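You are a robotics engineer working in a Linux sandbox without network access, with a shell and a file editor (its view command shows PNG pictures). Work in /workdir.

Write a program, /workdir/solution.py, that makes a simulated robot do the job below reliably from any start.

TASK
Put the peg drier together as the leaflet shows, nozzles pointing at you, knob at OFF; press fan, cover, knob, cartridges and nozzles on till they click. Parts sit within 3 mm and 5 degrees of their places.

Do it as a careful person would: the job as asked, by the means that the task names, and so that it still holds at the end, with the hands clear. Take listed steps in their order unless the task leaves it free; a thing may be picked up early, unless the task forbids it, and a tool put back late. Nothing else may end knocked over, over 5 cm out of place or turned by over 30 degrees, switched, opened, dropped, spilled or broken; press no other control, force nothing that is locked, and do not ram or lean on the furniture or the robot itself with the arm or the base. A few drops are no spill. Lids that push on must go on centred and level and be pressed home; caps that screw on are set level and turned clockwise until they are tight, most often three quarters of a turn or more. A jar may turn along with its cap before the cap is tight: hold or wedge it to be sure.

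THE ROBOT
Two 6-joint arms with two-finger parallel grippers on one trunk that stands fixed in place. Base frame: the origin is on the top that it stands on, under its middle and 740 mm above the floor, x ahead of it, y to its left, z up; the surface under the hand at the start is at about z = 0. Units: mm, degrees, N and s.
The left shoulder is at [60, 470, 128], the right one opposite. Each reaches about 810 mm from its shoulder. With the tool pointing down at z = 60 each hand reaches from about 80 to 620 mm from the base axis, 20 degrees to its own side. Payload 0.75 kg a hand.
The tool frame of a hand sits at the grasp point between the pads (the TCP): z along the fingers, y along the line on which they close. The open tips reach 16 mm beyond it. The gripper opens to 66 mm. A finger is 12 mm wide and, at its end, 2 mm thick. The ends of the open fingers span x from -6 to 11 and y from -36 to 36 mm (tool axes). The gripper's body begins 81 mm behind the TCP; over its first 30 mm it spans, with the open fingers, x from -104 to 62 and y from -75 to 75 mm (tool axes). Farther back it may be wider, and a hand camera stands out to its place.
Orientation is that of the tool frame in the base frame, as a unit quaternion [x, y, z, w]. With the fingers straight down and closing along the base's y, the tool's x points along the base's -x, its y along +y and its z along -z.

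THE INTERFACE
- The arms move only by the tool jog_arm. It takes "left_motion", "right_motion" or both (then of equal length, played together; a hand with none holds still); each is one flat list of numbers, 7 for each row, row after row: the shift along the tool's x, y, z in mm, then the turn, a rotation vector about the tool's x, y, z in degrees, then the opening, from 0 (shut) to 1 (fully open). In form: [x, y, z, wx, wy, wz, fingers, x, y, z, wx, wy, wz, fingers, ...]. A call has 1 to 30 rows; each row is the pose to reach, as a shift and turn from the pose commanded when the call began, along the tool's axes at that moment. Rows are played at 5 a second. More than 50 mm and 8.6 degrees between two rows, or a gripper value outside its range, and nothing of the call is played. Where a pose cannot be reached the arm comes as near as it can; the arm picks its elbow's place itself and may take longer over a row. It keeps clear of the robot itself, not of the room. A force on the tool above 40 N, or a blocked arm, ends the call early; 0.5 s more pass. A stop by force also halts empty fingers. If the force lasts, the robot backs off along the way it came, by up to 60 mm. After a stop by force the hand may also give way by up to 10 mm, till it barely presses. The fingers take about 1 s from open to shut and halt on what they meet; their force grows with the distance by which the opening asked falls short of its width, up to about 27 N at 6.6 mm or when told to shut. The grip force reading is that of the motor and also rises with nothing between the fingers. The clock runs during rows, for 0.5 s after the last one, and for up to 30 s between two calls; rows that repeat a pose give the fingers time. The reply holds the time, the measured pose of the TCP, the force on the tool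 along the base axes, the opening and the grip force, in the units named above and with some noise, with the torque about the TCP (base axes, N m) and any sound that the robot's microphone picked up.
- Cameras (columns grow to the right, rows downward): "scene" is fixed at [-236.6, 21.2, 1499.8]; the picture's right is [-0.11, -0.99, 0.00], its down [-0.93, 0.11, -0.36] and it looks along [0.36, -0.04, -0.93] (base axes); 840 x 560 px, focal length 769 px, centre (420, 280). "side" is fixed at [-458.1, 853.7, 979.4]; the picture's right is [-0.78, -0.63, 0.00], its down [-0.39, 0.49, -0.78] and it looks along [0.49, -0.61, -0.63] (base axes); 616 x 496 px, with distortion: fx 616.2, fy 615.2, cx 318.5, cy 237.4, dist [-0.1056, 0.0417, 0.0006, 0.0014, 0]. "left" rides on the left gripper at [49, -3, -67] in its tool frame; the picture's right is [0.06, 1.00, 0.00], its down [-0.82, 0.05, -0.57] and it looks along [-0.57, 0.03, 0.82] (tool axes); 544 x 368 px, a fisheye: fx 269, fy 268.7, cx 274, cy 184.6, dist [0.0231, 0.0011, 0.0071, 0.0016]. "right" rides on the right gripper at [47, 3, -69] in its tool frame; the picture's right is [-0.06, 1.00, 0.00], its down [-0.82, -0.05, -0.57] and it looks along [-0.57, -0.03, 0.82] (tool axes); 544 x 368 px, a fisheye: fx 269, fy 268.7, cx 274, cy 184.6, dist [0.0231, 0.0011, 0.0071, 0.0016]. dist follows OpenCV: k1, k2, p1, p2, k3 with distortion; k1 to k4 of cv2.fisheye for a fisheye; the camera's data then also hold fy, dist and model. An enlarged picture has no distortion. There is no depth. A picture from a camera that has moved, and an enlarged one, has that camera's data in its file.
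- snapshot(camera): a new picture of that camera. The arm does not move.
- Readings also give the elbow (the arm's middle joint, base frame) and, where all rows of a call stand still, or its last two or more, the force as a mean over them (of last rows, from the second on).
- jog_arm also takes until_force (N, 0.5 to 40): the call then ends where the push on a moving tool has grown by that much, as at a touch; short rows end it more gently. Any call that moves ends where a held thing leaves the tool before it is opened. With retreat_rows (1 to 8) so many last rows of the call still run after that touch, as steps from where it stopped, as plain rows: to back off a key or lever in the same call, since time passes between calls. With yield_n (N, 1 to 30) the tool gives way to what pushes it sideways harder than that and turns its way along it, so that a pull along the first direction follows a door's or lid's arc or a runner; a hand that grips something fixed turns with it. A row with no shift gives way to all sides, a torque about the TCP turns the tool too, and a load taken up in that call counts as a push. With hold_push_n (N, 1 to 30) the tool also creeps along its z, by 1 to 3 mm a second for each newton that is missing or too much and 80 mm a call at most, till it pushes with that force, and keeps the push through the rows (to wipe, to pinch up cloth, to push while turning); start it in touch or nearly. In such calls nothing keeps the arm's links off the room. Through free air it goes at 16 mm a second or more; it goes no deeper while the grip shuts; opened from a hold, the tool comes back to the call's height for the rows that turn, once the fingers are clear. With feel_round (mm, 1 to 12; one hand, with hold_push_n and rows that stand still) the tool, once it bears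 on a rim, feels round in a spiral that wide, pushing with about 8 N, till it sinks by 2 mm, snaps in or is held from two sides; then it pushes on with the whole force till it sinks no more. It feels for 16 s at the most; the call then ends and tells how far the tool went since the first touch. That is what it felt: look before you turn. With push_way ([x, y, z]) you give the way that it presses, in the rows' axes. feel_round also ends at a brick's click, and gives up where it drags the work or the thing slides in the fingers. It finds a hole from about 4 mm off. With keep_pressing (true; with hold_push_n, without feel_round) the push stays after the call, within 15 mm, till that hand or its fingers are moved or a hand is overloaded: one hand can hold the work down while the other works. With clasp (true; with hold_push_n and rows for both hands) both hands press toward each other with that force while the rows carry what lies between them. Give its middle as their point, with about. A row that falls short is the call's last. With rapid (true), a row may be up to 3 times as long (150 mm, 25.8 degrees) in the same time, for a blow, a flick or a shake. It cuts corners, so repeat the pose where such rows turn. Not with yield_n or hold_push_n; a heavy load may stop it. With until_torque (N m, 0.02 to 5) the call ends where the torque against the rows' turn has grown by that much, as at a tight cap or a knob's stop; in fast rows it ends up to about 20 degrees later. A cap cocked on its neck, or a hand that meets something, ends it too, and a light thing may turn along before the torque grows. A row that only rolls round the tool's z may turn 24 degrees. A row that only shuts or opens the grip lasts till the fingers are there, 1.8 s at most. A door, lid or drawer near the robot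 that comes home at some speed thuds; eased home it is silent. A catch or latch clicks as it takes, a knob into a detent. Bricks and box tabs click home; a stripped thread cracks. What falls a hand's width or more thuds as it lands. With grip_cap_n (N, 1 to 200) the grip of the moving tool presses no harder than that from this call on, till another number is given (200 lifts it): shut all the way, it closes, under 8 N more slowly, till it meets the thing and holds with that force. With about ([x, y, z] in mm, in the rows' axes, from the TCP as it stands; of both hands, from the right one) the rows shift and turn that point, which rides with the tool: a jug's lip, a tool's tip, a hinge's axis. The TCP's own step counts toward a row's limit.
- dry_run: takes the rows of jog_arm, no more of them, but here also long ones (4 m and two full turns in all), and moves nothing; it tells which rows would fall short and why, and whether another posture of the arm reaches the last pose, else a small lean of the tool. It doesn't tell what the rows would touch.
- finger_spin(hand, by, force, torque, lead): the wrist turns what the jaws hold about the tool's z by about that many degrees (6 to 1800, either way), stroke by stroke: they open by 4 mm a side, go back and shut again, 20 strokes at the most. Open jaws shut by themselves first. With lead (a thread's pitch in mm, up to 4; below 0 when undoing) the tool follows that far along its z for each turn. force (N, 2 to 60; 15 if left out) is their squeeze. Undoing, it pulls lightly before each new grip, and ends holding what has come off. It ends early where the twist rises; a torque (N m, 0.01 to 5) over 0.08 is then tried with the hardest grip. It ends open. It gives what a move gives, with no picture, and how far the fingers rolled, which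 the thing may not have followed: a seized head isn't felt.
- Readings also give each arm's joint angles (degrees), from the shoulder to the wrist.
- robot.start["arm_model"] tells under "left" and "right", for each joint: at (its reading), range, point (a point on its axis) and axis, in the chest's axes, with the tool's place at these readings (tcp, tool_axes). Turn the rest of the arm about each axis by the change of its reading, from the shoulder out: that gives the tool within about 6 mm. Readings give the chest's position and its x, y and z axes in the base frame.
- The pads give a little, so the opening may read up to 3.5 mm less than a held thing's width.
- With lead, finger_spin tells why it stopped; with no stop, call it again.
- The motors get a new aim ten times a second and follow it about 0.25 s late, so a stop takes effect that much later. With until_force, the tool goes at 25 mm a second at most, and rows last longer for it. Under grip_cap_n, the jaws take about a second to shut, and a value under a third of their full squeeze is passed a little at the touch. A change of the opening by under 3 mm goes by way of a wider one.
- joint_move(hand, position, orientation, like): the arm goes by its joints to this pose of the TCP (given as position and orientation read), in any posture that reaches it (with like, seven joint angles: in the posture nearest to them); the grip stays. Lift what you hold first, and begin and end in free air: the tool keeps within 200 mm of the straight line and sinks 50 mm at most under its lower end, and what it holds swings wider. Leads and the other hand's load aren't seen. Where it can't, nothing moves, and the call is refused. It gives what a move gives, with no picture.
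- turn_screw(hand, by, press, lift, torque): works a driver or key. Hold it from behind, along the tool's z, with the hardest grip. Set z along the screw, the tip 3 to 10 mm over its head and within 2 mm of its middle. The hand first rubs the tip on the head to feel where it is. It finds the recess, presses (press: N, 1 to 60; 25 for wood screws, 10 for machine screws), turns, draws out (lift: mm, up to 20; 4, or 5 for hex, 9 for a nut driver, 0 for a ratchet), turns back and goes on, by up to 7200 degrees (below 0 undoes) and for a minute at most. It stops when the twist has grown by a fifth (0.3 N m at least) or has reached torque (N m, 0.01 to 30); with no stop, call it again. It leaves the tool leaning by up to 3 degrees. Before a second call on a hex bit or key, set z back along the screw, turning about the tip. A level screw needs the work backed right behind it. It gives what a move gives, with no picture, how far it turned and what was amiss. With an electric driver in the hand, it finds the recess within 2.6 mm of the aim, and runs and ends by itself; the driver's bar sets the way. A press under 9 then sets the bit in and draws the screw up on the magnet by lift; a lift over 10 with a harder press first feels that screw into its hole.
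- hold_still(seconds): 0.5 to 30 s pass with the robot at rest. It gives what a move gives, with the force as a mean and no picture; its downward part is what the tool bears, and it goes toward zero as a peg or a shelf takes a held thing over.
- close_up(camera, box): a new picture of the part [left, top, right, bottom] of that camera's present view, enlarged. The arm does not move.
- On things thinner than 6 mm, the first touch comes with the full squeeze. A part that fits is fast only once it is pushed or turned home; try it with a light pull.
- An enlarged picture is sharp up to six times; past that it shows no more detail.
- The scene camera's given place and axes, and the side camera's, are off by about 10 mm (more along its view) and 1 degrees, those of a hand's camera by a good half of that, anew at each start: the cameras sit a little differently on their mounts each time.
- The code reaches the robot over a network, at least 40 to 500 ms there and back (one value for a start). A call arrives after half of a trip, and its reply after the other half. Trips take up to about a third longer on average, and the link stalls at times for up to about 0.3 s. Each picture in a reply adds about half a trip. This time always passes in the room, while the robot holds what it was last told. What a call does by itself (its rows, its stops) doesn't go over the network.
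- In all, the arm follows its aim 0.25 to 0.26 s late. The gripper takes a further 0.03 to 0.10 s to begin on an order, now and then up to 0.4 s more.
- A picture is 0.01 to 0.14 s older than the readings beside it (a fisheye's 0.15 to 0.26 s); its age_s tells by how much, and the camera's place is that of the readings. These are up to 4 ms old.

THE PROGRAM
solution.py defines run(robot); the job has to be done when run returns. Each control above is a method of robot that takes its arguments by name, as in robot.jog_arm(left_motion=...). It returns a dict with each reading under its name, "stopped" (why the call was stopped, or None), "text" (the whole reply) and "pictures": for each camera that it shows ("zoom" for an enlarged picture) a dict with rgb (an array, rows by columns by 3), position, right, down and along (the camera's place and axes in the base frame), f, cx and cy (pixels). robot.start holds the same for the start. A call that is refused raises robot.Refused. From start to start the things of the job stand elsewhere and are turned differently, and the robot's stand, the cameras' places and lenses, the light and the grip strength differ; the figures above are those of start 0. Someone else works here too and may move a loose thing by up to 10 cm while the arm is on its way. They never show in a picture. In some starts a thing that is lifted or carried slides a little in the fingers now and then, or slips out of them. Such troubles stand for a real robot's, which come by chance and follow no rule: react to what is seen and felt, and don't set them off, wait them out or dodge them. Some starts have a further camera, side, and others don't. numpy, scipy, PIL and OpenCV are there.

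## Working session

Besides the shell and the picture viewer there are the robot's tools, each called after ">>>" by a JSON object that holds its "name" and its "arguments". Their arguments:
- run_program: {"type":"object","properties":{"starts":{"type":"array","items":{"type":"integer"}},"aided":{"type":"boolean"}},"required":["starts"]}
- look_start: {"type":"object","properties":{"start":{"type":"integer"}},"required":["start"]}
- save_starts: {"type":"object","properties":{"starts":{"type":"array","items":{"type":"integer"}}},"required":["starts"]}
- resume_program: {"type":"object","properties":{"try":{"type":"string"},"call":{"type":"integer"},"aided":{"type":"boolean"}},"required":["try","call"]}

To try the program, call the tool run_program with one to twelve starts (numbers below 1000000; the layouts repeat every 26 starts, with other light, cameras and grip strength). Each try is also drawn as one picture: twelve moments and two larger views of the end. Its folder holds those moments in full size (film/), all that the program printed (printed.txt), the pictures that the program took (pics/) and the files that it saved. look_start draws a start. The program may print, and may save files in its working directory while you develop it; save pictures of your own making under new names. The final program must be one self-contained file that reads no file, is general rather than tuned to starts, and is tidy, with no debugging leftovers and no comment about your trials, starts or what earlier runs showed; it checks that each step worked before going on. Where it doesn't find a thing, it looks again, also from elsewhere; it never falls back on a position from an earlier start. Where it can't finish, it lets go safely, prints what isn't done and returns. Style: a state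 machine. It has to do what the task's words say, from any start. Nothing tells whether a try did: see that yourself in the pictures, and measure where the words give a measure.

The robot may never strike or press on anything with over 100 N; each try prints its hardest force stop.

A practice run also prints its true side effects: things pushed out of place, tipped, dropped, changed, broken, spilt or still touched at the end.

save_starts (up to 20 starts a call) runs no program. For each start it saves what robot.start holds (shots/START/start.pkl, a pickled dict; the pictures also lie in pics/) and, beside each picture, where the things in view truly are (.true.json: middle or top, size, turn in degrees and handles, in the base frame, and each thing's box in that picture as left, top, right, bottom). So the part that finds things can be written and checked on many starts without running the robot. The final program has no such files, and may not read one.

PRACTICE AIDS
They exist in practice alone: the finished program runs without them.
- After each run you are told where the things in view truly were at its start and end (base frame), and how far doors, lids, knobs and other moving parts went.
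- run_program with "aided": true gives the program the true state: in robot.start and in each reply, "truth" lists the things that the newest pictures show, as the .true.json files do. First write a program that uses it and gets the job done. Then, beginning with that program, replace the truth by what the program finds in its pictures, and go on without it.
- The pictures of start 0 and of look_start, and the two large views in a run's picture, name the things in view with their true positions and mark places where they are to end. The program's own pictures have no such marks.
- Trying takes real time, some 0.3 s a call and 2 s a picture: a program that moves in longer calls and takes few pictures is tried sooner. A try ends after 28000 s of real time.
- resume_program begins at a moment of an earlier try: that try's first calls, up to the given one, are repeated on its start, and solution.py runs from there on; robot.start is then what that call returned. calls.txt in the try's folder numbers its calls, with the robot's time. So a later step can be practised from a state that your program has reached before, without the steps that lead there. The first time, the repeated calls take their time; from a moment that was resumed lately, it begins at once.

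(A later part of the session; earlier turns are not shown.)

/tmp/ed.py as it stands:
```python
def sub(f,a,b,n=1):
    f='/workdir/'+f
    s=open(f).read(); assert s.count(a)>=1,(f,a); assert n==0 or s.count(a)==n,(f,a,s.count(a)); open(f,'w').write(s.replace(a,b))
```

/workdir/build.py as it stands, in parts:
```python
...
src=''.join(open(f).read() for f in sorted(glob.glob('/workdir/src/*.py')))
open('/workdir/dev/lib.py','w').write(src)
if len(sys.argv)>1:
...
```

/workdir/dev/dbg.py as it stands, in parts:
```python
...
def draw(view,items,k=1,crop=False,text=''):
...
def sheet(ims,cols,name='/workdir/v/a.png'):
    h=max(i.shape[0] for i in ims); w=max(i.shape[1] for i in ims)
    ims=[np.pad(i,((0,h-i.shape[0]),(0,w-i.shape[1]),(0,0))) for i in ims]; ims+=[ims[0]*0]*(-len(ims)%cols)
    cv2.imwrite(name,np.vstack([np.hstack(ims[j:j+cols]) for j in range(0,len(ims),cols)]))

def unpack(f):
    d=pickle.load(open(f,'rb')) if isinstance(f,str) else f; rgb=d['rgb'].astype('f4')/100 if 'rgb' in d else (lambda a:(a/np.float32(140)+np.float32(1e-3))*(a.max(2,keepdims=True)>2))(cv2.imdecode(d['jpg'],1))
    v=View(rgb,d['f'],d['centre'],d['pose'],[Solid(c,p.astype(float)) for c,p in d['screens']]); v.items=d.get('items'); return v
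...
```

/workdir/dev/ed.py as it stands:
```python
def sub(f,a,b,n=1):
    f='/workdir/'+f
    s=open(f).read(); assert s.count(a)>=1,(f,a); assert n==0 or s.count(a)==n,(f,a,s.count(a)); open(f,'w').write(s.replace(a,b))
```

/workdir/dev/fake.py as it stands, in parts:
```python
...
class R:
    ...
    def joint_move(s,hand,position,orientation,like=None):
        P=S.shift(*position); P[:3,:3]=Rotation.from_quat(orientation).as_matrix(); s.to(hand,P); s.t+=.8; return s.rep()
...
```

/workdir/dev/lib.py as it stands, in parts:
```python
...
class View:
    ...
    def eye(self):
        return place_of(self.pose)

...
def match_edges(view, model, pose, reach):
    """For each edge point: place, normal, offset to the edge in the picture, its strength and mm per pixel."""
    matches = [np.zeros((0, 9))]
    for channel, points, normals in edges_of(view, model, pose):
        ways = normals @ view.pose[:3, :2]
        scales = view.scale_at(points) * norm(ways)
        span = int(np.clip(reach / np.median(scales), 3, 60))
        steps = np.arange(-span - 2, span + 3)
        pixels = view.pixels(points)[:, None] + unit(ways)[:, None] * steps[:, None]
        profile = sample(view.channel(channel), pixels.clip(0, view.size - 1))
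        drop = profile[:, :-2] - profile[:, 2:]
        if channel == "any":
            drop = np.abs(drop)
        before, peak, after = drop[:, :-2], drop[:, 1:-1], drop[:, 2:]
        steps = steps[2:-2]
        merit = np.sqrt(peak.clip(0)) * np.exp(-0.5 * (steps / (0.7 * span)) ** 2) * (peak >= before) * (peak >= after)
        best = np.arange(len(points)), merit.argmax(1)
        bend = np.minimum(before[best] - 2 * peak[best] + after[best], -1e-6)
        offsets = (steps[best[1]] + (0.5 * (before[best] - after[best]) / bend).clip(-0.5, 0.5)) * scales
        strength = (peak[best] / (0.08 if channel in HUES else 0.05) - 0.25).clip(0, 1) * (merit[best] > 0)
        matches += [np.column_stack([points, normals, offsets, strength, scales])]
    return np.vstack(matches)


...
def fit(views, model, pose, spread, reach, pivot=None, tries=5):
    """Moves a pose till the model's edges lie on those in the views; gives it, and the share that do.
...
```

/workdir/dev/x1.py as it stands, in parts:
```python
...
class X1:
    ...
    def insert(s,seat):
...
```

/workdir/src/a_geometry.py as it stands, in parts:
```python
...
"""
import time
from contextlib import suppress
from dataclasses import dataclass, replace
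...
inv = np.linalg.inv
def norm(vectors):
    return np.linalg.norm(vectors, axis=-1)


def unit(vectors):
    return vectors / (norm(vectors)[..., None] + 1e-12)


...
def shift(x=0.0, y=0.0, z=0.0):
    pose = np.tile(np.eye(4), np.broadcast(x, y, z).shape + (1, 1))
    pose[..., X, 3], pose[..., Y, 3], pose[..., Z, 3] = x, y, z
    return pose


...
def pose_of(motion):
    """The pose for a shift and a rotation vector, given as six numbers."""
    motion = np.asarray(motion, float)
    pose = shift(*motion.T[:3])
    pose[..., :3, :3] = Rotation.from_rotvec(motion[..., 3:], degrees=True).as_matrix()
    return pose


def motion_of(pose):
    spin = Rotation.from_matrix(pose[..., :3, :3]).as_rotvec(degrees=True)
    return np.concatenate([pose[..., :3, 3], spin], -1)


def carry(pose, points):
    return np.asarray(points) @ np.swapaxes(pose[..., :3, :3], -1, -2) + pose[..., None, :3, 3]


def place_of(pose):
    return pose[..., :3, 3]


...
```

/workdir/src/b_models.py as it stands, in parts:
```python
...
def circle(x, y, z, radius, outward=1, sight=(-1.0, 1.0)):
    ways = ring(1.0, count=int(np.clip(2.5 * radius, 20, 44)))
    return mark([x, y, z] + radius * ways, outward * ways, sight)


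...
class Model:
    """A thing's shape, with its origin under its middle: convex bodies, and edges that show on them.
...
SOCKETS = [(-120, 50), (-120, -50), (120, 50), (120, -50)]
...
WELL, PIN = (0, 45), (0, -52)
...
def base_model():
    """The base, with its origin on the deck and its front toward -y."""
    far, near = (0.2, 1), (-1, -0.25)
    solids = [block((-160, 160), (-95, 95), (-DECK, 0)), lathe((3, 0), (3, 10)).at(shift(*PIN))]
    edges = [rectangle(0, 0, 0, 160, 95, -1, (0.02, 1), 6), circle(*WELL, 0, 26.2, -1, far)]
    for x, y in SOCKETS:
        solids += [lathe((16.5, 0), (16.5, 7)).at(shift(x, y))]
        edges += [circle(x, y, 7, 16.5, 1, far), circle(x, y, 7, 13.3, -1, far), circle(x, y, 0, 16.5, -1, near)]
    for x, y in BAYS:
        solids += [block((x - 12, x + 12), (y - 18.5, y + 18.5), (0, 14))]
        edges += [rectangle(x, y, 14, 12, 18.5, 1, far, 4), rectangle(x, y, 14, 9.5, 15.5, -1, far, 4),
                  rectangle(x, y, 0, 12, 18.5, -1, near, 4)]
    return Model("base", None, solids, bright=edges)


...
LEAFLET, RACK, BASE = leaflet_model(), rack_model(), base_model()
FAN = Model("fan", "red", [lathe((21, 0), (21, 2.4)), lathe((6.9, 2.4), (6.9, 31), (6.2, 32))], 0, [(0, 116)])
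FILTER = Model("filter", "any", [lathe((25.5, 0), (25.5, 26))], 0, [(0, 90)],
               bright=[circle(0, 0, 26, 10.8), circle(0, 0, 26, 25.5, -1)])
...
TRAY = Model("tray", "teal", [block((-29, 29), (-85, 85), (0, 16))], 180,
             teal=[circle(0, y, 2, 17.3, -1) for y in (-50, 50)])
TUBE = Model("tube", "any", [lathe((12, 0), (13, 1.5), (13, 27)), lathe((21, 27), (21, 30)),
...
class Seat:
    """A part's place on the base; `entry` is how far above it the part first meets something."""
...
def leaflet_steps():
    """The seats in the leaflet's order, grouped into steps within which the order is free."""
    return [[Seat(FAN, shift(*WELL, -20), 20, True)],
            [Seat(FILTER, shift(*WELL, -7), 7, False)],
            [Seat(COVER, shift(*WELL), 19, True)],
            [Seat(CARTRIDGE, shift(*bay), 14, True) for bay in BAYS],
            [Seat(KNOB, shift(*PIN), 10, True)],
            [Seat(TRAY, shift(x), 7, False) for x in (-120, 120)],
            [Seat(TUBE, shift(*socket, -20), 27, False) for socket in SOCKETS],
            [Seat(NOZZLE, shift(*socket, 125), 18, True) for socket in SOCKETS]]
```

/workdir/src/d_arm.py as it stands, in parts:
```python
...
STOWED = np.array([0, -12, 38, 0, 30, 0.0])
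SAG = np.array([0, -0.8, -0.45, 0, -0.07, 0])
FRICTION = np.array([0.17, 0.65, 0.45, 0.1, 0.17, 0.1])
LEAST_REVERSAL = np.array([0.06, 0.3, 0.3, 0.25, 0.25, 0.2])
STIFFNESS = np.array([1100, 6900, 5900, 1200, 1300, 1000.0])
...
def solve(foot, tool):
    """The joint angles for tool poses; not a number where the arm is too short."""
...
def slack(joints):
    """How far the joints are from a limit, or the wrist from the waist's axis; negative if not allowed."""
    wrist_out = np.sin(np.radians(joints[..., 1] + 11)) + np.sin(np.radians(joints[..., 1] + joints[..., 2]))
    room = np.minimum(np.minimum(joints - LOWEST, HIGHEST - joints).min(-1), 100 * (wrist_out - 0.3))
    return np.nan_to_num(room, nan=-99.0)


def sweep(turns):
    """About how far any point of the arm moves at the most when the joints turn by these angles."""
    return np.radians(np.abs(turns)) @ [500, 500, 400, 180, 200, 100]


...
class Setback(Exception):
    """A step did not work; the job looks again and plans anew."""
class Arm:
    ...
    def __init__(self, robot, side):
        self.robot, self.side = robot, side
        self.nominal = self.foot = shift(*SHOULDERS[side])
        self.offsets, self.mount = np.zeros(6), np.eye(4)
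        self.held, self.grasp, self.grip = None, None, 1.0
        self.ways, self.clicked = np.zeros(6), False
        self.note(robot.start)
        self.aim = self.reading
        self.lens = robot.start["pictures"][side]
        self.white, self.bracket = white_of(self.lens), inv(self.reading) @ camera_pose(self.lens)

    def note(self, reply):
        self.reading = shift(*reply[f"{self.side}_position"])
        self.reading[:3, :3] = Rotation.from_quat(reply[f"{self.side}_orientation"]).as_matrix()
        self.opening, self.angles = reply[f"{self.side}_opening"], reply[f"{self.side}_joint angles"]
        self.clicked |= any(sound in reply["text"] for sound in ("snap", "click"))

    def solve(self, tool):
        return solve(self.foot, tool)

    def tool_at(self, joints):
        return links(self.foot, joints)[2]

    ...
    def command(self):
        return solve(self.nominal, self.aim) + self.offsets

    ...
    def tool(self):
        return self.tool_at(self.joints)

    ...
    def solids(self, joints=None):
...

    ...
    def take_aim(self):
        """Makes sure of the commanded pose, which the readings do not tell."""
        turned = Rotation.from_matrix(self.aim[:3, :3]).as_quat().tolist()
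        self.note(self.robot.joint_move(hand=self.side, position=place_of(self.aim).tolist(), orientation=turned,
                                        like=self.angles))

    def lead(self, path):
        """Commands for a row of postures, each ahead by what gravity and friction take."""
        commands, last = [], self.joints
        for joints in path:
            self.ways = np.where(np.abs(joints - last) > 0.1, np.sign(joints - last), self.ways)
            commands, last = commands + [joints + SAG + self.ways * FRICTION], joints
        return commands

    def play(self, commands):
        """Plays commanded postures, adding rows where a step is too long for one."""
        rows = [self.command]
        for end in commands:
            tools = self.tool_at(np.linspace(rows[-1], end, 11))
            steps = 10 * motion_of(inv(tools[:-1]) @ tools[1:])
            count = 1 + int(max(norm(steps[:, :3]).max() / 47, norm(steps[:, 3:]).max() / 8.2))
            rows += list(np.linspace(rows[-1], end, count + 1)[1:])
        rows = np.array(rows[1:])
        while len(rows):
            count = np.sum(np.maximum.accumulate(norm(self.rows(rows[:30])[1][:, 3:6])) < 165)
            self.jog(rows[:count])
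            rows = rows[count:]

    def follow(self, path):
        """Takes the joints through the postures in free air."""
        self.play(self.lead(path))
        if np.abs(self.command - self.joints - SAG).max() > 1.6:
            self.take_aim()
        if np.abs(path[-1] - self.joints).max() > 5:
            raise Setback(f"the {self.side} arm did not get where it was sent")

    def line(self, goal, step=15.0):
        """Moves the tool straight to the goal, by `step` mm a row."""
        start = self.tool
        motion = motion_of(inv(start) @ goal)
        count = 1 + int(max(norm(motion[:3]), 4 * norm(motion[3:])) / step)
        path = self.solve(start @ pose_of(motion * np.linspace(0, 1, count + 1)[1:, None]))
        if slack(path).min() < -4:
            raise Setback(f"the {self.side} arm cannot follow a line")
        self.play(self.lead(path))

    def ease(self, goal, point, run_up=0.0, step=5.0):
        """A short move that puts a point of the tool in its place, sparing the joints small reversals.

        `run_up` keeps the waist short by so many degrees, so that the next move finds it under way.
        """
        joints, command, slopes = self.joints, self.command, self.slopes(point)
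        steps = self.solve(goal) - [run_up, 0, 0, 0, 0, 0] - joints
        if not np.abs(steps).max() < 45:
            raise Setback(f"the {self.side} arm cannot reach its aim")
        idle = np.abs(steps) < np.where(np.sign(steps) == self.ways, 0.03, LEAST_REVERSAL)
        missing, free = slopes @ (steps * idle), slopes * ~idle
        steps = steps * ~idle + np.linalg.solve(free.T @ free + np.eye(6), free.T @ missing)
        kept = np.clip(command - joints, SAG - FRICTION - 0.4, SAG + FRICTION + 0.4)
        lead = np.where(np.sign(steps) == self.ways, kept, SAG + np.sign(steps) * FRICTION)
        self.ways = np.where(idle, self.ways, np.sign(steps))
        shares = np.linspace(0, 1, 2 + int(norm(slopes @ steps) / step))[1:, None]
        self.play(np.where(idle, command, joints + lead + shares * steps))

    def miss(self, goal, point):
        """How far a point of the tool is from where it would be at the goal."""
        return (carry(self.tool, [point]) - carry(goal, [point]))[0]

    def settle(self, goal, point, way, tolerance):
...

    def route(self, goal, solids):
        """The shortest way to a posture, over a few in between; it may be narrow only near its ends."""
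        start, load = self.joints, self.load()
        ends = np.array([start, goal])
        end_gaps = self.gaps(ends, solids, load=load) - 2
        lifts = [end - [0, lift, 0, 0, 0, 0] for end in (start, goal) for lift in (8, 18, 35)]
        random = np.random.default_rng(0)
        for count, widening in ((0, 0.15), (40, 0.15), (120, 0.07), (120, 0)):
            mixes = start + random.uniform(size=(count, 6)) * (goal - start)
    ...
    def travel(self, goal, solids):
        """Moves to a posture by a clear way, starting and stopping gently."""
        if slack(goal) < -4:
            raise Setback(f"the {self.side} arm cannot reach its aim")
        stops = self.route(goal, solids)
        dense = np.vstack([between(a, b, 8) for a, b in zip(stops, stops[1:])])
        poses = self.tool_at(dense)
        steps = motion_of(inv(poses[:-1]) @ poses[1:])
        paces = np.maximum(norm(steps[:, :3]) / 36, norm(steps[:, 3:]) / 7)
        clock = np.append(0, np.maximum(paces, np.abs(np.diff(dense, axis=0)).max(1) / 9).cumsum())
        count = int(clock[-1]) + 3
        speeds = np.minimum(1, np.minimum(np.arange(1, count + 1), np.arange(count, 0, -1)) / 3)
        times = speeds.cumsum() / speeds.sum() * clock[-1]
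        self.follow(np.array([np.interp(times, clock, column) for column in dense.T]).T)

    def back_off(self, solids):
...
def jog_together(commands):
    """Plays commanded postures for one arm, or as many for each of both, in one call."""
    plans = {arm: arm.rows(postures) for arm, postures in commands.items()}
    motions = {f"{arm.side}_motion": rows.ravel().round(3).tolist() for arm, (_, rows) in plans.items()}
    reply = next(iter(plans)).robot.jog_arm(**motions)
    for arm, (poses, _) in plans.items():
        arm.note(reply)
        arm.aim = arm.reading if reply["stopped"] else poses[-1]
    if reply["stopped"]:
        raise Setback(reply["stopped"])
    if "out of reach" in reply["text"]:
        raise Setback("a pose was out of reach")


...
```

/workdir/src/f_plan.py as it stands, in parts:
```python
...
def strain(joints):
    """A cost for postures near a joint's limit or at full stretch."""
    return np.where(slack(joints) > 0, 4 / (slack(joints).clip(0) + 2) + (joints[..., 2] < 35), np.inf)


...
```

```bash
cd /workdir; export OMP_NUM_THREADS=1; python - <<'E'
import sys; sys.path.insert(0,'/workdir/dev')
from ed import sub
A='src/d_arm.py'
sub(A,'''SAG = np.array([0, -0.8, -0.45, 0, -0.07, 0])
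FRICTION = np.array([0.17, 0.65, 0.45, 0.1, 0.17, 0.1])
''','''FRICTION = np.array([0.11, 0.05, 0.1, 0.14, 0.19, 0.12])
FRICTION_PER_LOAD = np.array([0, 0.72, 0.5, 0, 0.3, 0])
''')
sub(A,'''def sweep(turns):''','''def sag_of(joints):
    """How far gravity pulls each joint past its command."""
    shoulder, elbow, roll, pitch = np.radians(joints[1:5])
    upper, lower = np.sin(shoulder + 0.2), np.sin(shoulder + elbow)
    hand = lower * np.cos(pitch) + np.cos(shoulder + elbow) * np.sin(pitch) * np.cos(roll)
    return np.array([0, 0.655 * upper + 0.635 * lower + 0.05 * hand, 0.52 * lower + 0.06 * hand, 0, 0.25 * hand, 0])


def sweep(turns):''')
sub(A,"self.ways, self.clicked = np.zeros(6), False","self.ways, self.bias, self.clicked = np.zeros(6), np.zeros(6), False")
sub(A,'''        self.clicked |= any(sound in reply["text"] for sound in ("snap", "click"))
''','''        for sound in re.findall(r"\\b(snap|click|pop)\\b", reply["text"]):
            self.clicked = sound != "pop"
''')
sub('src/a_geometry.py',"import time\n","import re\nimport time\n")
s=open(A).read()
a=s.index('    def lead(self, path):'); b=s.index('    def play(self, commands):')
s=s[:a]+'''    def command_for(self, joints, ways, torques=0.0):
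        """The command that takes the joints to a posture along these ways, against gravity, friction and torques."""
        load = torques / STIFFNESS - sag_of(joints)
        return joints + self.bias + load + ways * (FRICTION + FRICTION_PER_LOAD * np.abs(load))

    def learn(self, before):
        """Corrects the commands' bias by what the joints did in a move through free air."""
        surplus = self.command - self.command_for(self.joints, self.ways)
        telling = ((self.joints - before) * self.ways > 0.2) | (surplus * self.ways > 0)
        self.bias += 0.7 * telling * surplus.clip(-0.7, 0.7)

'''+s[b:]
a=s.index('    def follow(self, path):'); b=s.index('    def route(self, goal, solids):')
s=s[:a]+'''    def follow(self, path):
        """Takes the joints through the postures in free air."""
        commands, before = [], self.joints
        for last, joints in zip([before, *path], path):
            self.ways = np.where(np.abs(joints - last) > 0.1, np.sign(joints - last), self.ways)
            commands += [self.command_for(joints, self.ways)]
        self.play(commands)
        self.learn(before)
        if np.abs(path[-1] - self.joints).max() > 5:
            raise Setback(f"the {self.side} arm did not get where it was sent")

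    def line(self, goal, step=15.0):
        """Moves the tool straight to the goal, by `step` mm a row."""
        start = self.tool
        motion = motion_of(inv(start) @ goal)
        count = 1 + int(max(norm(motion[:3]), 4 * norm(motion[3:])) / step)
        path = self.solve(start @ pose_of(motion * np.linspace(0, 1, count + 1)[1:, None]))
        if slack(path).min() < -4:
            raise Setback(f"the {self.side} arm cannot follow a line")
        self.follow(path)

    def reachable(self, tool):
        """The posture for a pose of the tool that is close by."""
        joints = self.solve(tool)
        if not np.abs(joints - self.joints).max() < 45:
            raise Setback(f"the {self.side} arm cannot reach its aim")
        return joints

    def glide(self, command, point, step):
        """Changes the command evenly, by `step` mm a row at a point of the tool."""
        count = 1 + int(norm(self.slopes(point) @ (command - self.command)) / step)
        self.play(np.linspace(self.command, command, count + 1)[1:])

    def ease(self, goal, point):
        """A short move in free air that puts a point of the tool in its place, sparing the joints small reversals."""
        joints, slopes = self.joints, self.slopes(point)
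        steps = self.reachable(goal) - joints
        idle = np.abs(steps) < np.where(np.sign(steps) == self.ways, 0.03, LEAST_REVERSAL)
        missing, free = slopes @ (steps * idle), slopes * ~idle
        steps = steps * ~idle + np.linalg.solve(free.T @ free + np.eye(6), free.T @ missing)
        self.ways = np.where(idle, self.ways, np.sign(steps))
        self.glide(np.where(idle, self.command, self.command_for(joints + steps, self.ways)), point, 6)
        self.learn(joints)

    def miss(self, goal, point):
        """How far a point of the tool is from where it would be at the goal."""
        return (carry(self.tool, [point]) - carry(goal, [point]))[0]

    def home_in(self, goal, point, way, tolerance):
        """Nears the goal along the way in ever shorter steps, till a point of the tool is on the line to it."""
        for distance in (11, 7, 5, 3.5, 2.5):
            self.ease(shift(*-distance * way) @ goal, point)
            if distance <= 7 and norm(np.cross(self.miss(goal, point), way)) < tolerance:
                break

    def lower(self, depth):
        """Shifts the command straight down."""
        self.glide(self.reachable(shift(z=-depth) @ self.tool_at(self.command)), np.zeros(3), 2.5)

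    def press(self, goal, point, force):
        """Commands what it takes to bear straight down at a point of the tool, with the tool at the goal."""
        torques = -force * np.degrees(self.slopes(point)[Z])
        loaded = np.abs(torques) > 30 * abs(force)
        self.ways = np.where(loaded, np.sign(torques), self.ways)
        self.glide(self.command_for(self.reachable(goal), loaded * self.ways, torques), point, 3)

    def relax(self):
        """Takes back any push, leaving the tool where it is."""
        self.play([self.command_for(self.joints, 0)])

'''+s[b:]
open(A,'w').write(s)
sub(A,'''        self.follow(np.array([np.interp(times, clock, column) for column in dense.T]).T)
''','''        self.bias = np.zeros(6)
        self.follow(np.array([np.interp(times, clock, column) for column in dense.T]).T)
        if np.abs(self.bias).max() > 0.45:
            self.take_aim()
''')
sub(A,'''        self.note(self.robot.joint_move(hand=self.side, position=place_of(self.aim).tolist(), orientation=turned,
                                        like=self.angles))
''','''        with suppress(self.robot.Refused):
            self.note(self.robot.joint_move(hand=self.side, position=place_of(self.aim).tolist(), orientation=turned,
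                                            like=self.angles))
            self.bias = np.zeros(6)
''')
sub(A,'''        arm.aim = arm.reading if reply["stopped"] else poses[-1]
''','''        arm.aim, arm.bias = (arm.reading, np.zeros(6)) if reply["stopped"] else (poses[-1], arm.bias)
''')
B='src/b_models.py'
sub(B,"edges += [circle(x, y, 7, 16.5, 1, far), circle(x, y, 7, 13.3, -1, far), circle(x, y, 0, 16.5, -1, near)]",
      "edges += [circle(x, y, 7, 16.5, 1, far), circle(x, y, 7, 13.3, -1), circle(x, y, 0, 16.5, -1, near)]")
sub(B,"teal=[circle(0, y, 2, 17.3, -1) for y in (-50, 50)])","teal=[circle(0, y, 2, 17.5, -1) for y in (-50, 50)])")
sub(B,'''FAN = Model(''','''COLLARS = Model("collars", None, BASE.solids[:1], teal=[circle(x, y, 7, 16.5, -1, (0.15, 1)) for x, y in SOCKETS],
                bright=[circle(x, y, 7, 13.3, -1) for x, y in SOCKETS])
FAN = Model(''')
sub(B,"Seat(FAN, shift(*WELL, -20), 20, True)","Seat(FAN, shift(*WELL, -20), 12.5, True)")
sub(B,"Seat(FILTER, shift(*WELL, -7), 7, False)","Seat(FILTER, shift(*WELL, -7), 6, False)")
sub('src/f_plan.py',"4 / (slack(joints).clip(0) + 2) + (joints[..., 2] < 35), np.inf)","4 / (slack(joints).clip(0) + 2) + ((55 - joints[..., 2]).clip(0) / 14) ** 2, np.inf)")
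E
python build.py; cd dev; cat > t13.py <<'E'
from dbg import *
import glob
# residual of the inner socket circle by sight angle, on calibration pictures; and COLLARS on tube pictures
rows=[]
for f in sorted(glob.glob('/workdir/runs/017_start*/fits/*calibrate_base.pkl'))[::2]+sorted(glob.glob('/workdir/runs/017_start*/fits/0[012]*measure_base_base.pkl')):
    v=unpack(f); P=v.items[0][1]; m=match_edges(v,BASE,P,1.5); loc=carry(inv(P),m[:,:3])
    for s in SOCKETS:
        k=np.abs(norm(loc[:,:2]-s)-13.3)<.05; out=unit(np.column_stack([loc[k,:2]-s,np.zeros(k.sum())]))@P[:3,:3].T
        rows+=list(np.column_stack([-(unit(v.eye-m[k,:3])*out).sum(1),m[k,6],m[k,7],m[k,8]]))
rows=np.array(rows)
for near in (0,1):
  for lo in np.arange(-.8,.8,.2):
    k=(rows[:,0]>lo)&(rows[:,0]<lo+.2)&((rows[:,3]<.5)==near)
    if k.sum()>10: print(near,round(lo,1),k.sum(),'off',np.median(rows[k,1]).round(2),'iqr',np.subtract(*np.percentile(rows[k,1],[75,25])).round(2),'strength',rows[k,2].mean().round(2))
ims=[]
for n in (524,):
  for f in sorted(glob.glob('/workdir/runs/017_start[03]/fits/0[5-9]*measure_base_base.pkl'))[::5][:8]:
    v=unpack(f); P=v.items[0][1]; v.screens=[s for s in v.screens if not (s.high-s.low)[:2].max()>160]
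    Q,a=fit([v],COLLARS,P,[3,3,1,.3,.3,.5],4,P); print(f[-36:-22],round(a,2),motion_of(inv(P)@Q)); ims.append(cv2.resize(draw(v,[(COLLARS,Q)]),(400,400),interpolation=cv2.INTER_AREA))
sheet(ims,4)
E
python t13.py
```

```text
0 -0.8 277 off 0.87 iqr 0.36 strength 1.0
0 -0.6 369 off 0.57 iqr 0.43 strength 1.0
0 -0.4 405 off 0.32 iqr 0.83 strength 1.0
0 -0.2 460 off 0.12 iqr 0.8 strength 0.99
0 -0.0 463 off 0.09 iqr 0.44 strength 0.99
0 0.2 553 off -0.02 iqr 0.22 strength 1.0
0 0.4 436 off 0.04 iqr 0.13 strength 1.0
0 0.6 376 off 0.05 iqr 0.12 strength 1.0
1 -0.8 142 off 0.39 iqr 0.17 strength 1.0
1 -0.6 218 off 0.16 iqr 0.38 strength 1.0
1 -0.4 286 off -0.0 iqr 0.68 strength 1.0
1 -0.2 281 off 0.13 iqr 0.54 strength 0.96
1 -0.0 252 off 0.14 iqr 0.26 strength 0.99
1 0.2 236 off 0.03 iqr 0.1 strength 1.0
1 0.4 259 off -0.01 iqr 0.08 strength 1.0
1 0.6 135 off 0.02 iqr 0.08 strength 1.0
art0/fits/0507 0.85 [-0.01  0.12  0.39 -0.04 -0.08 -0.05]
art0/fits/0597 0.92 [-1.2  -0.38  0.29 -0.01  0.11 -0.01]
art0/fits/0691 0.79 [ 1.01 -0.57  1.17  0.   -0.19 -0.08]
art0/fits/0844 0.93 [-1.57  0.05  1.15 -0.22 -0.03 -0.04]
art0/fits/0940 0.0 [-0.  0.  0. -0.  0. -0.]
art3/fits/0550 0.87 [ 1.1  -1.47 -1.1   0.15 -0.24  0.02]
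art3/fits/0661 0.78 [ 0.8  -0.3   0.89 -0.01 -0.13 -0.16]
art3/fits/0908 0.0 [ 0. -0.  0.  0.  0. -0.]
```

```bash
cd /workdir; wc -l src/*.py
```

```text
  154 src/a_geometry.py
  180 src/b_models.py
  250 src/c_vision.py
  409 src/d_arm.py
  191 src/e_survey.py
  295 src/f_plan.py
   35 src/g_calibration.py
  458 src/h_job.py
 1972 total
```

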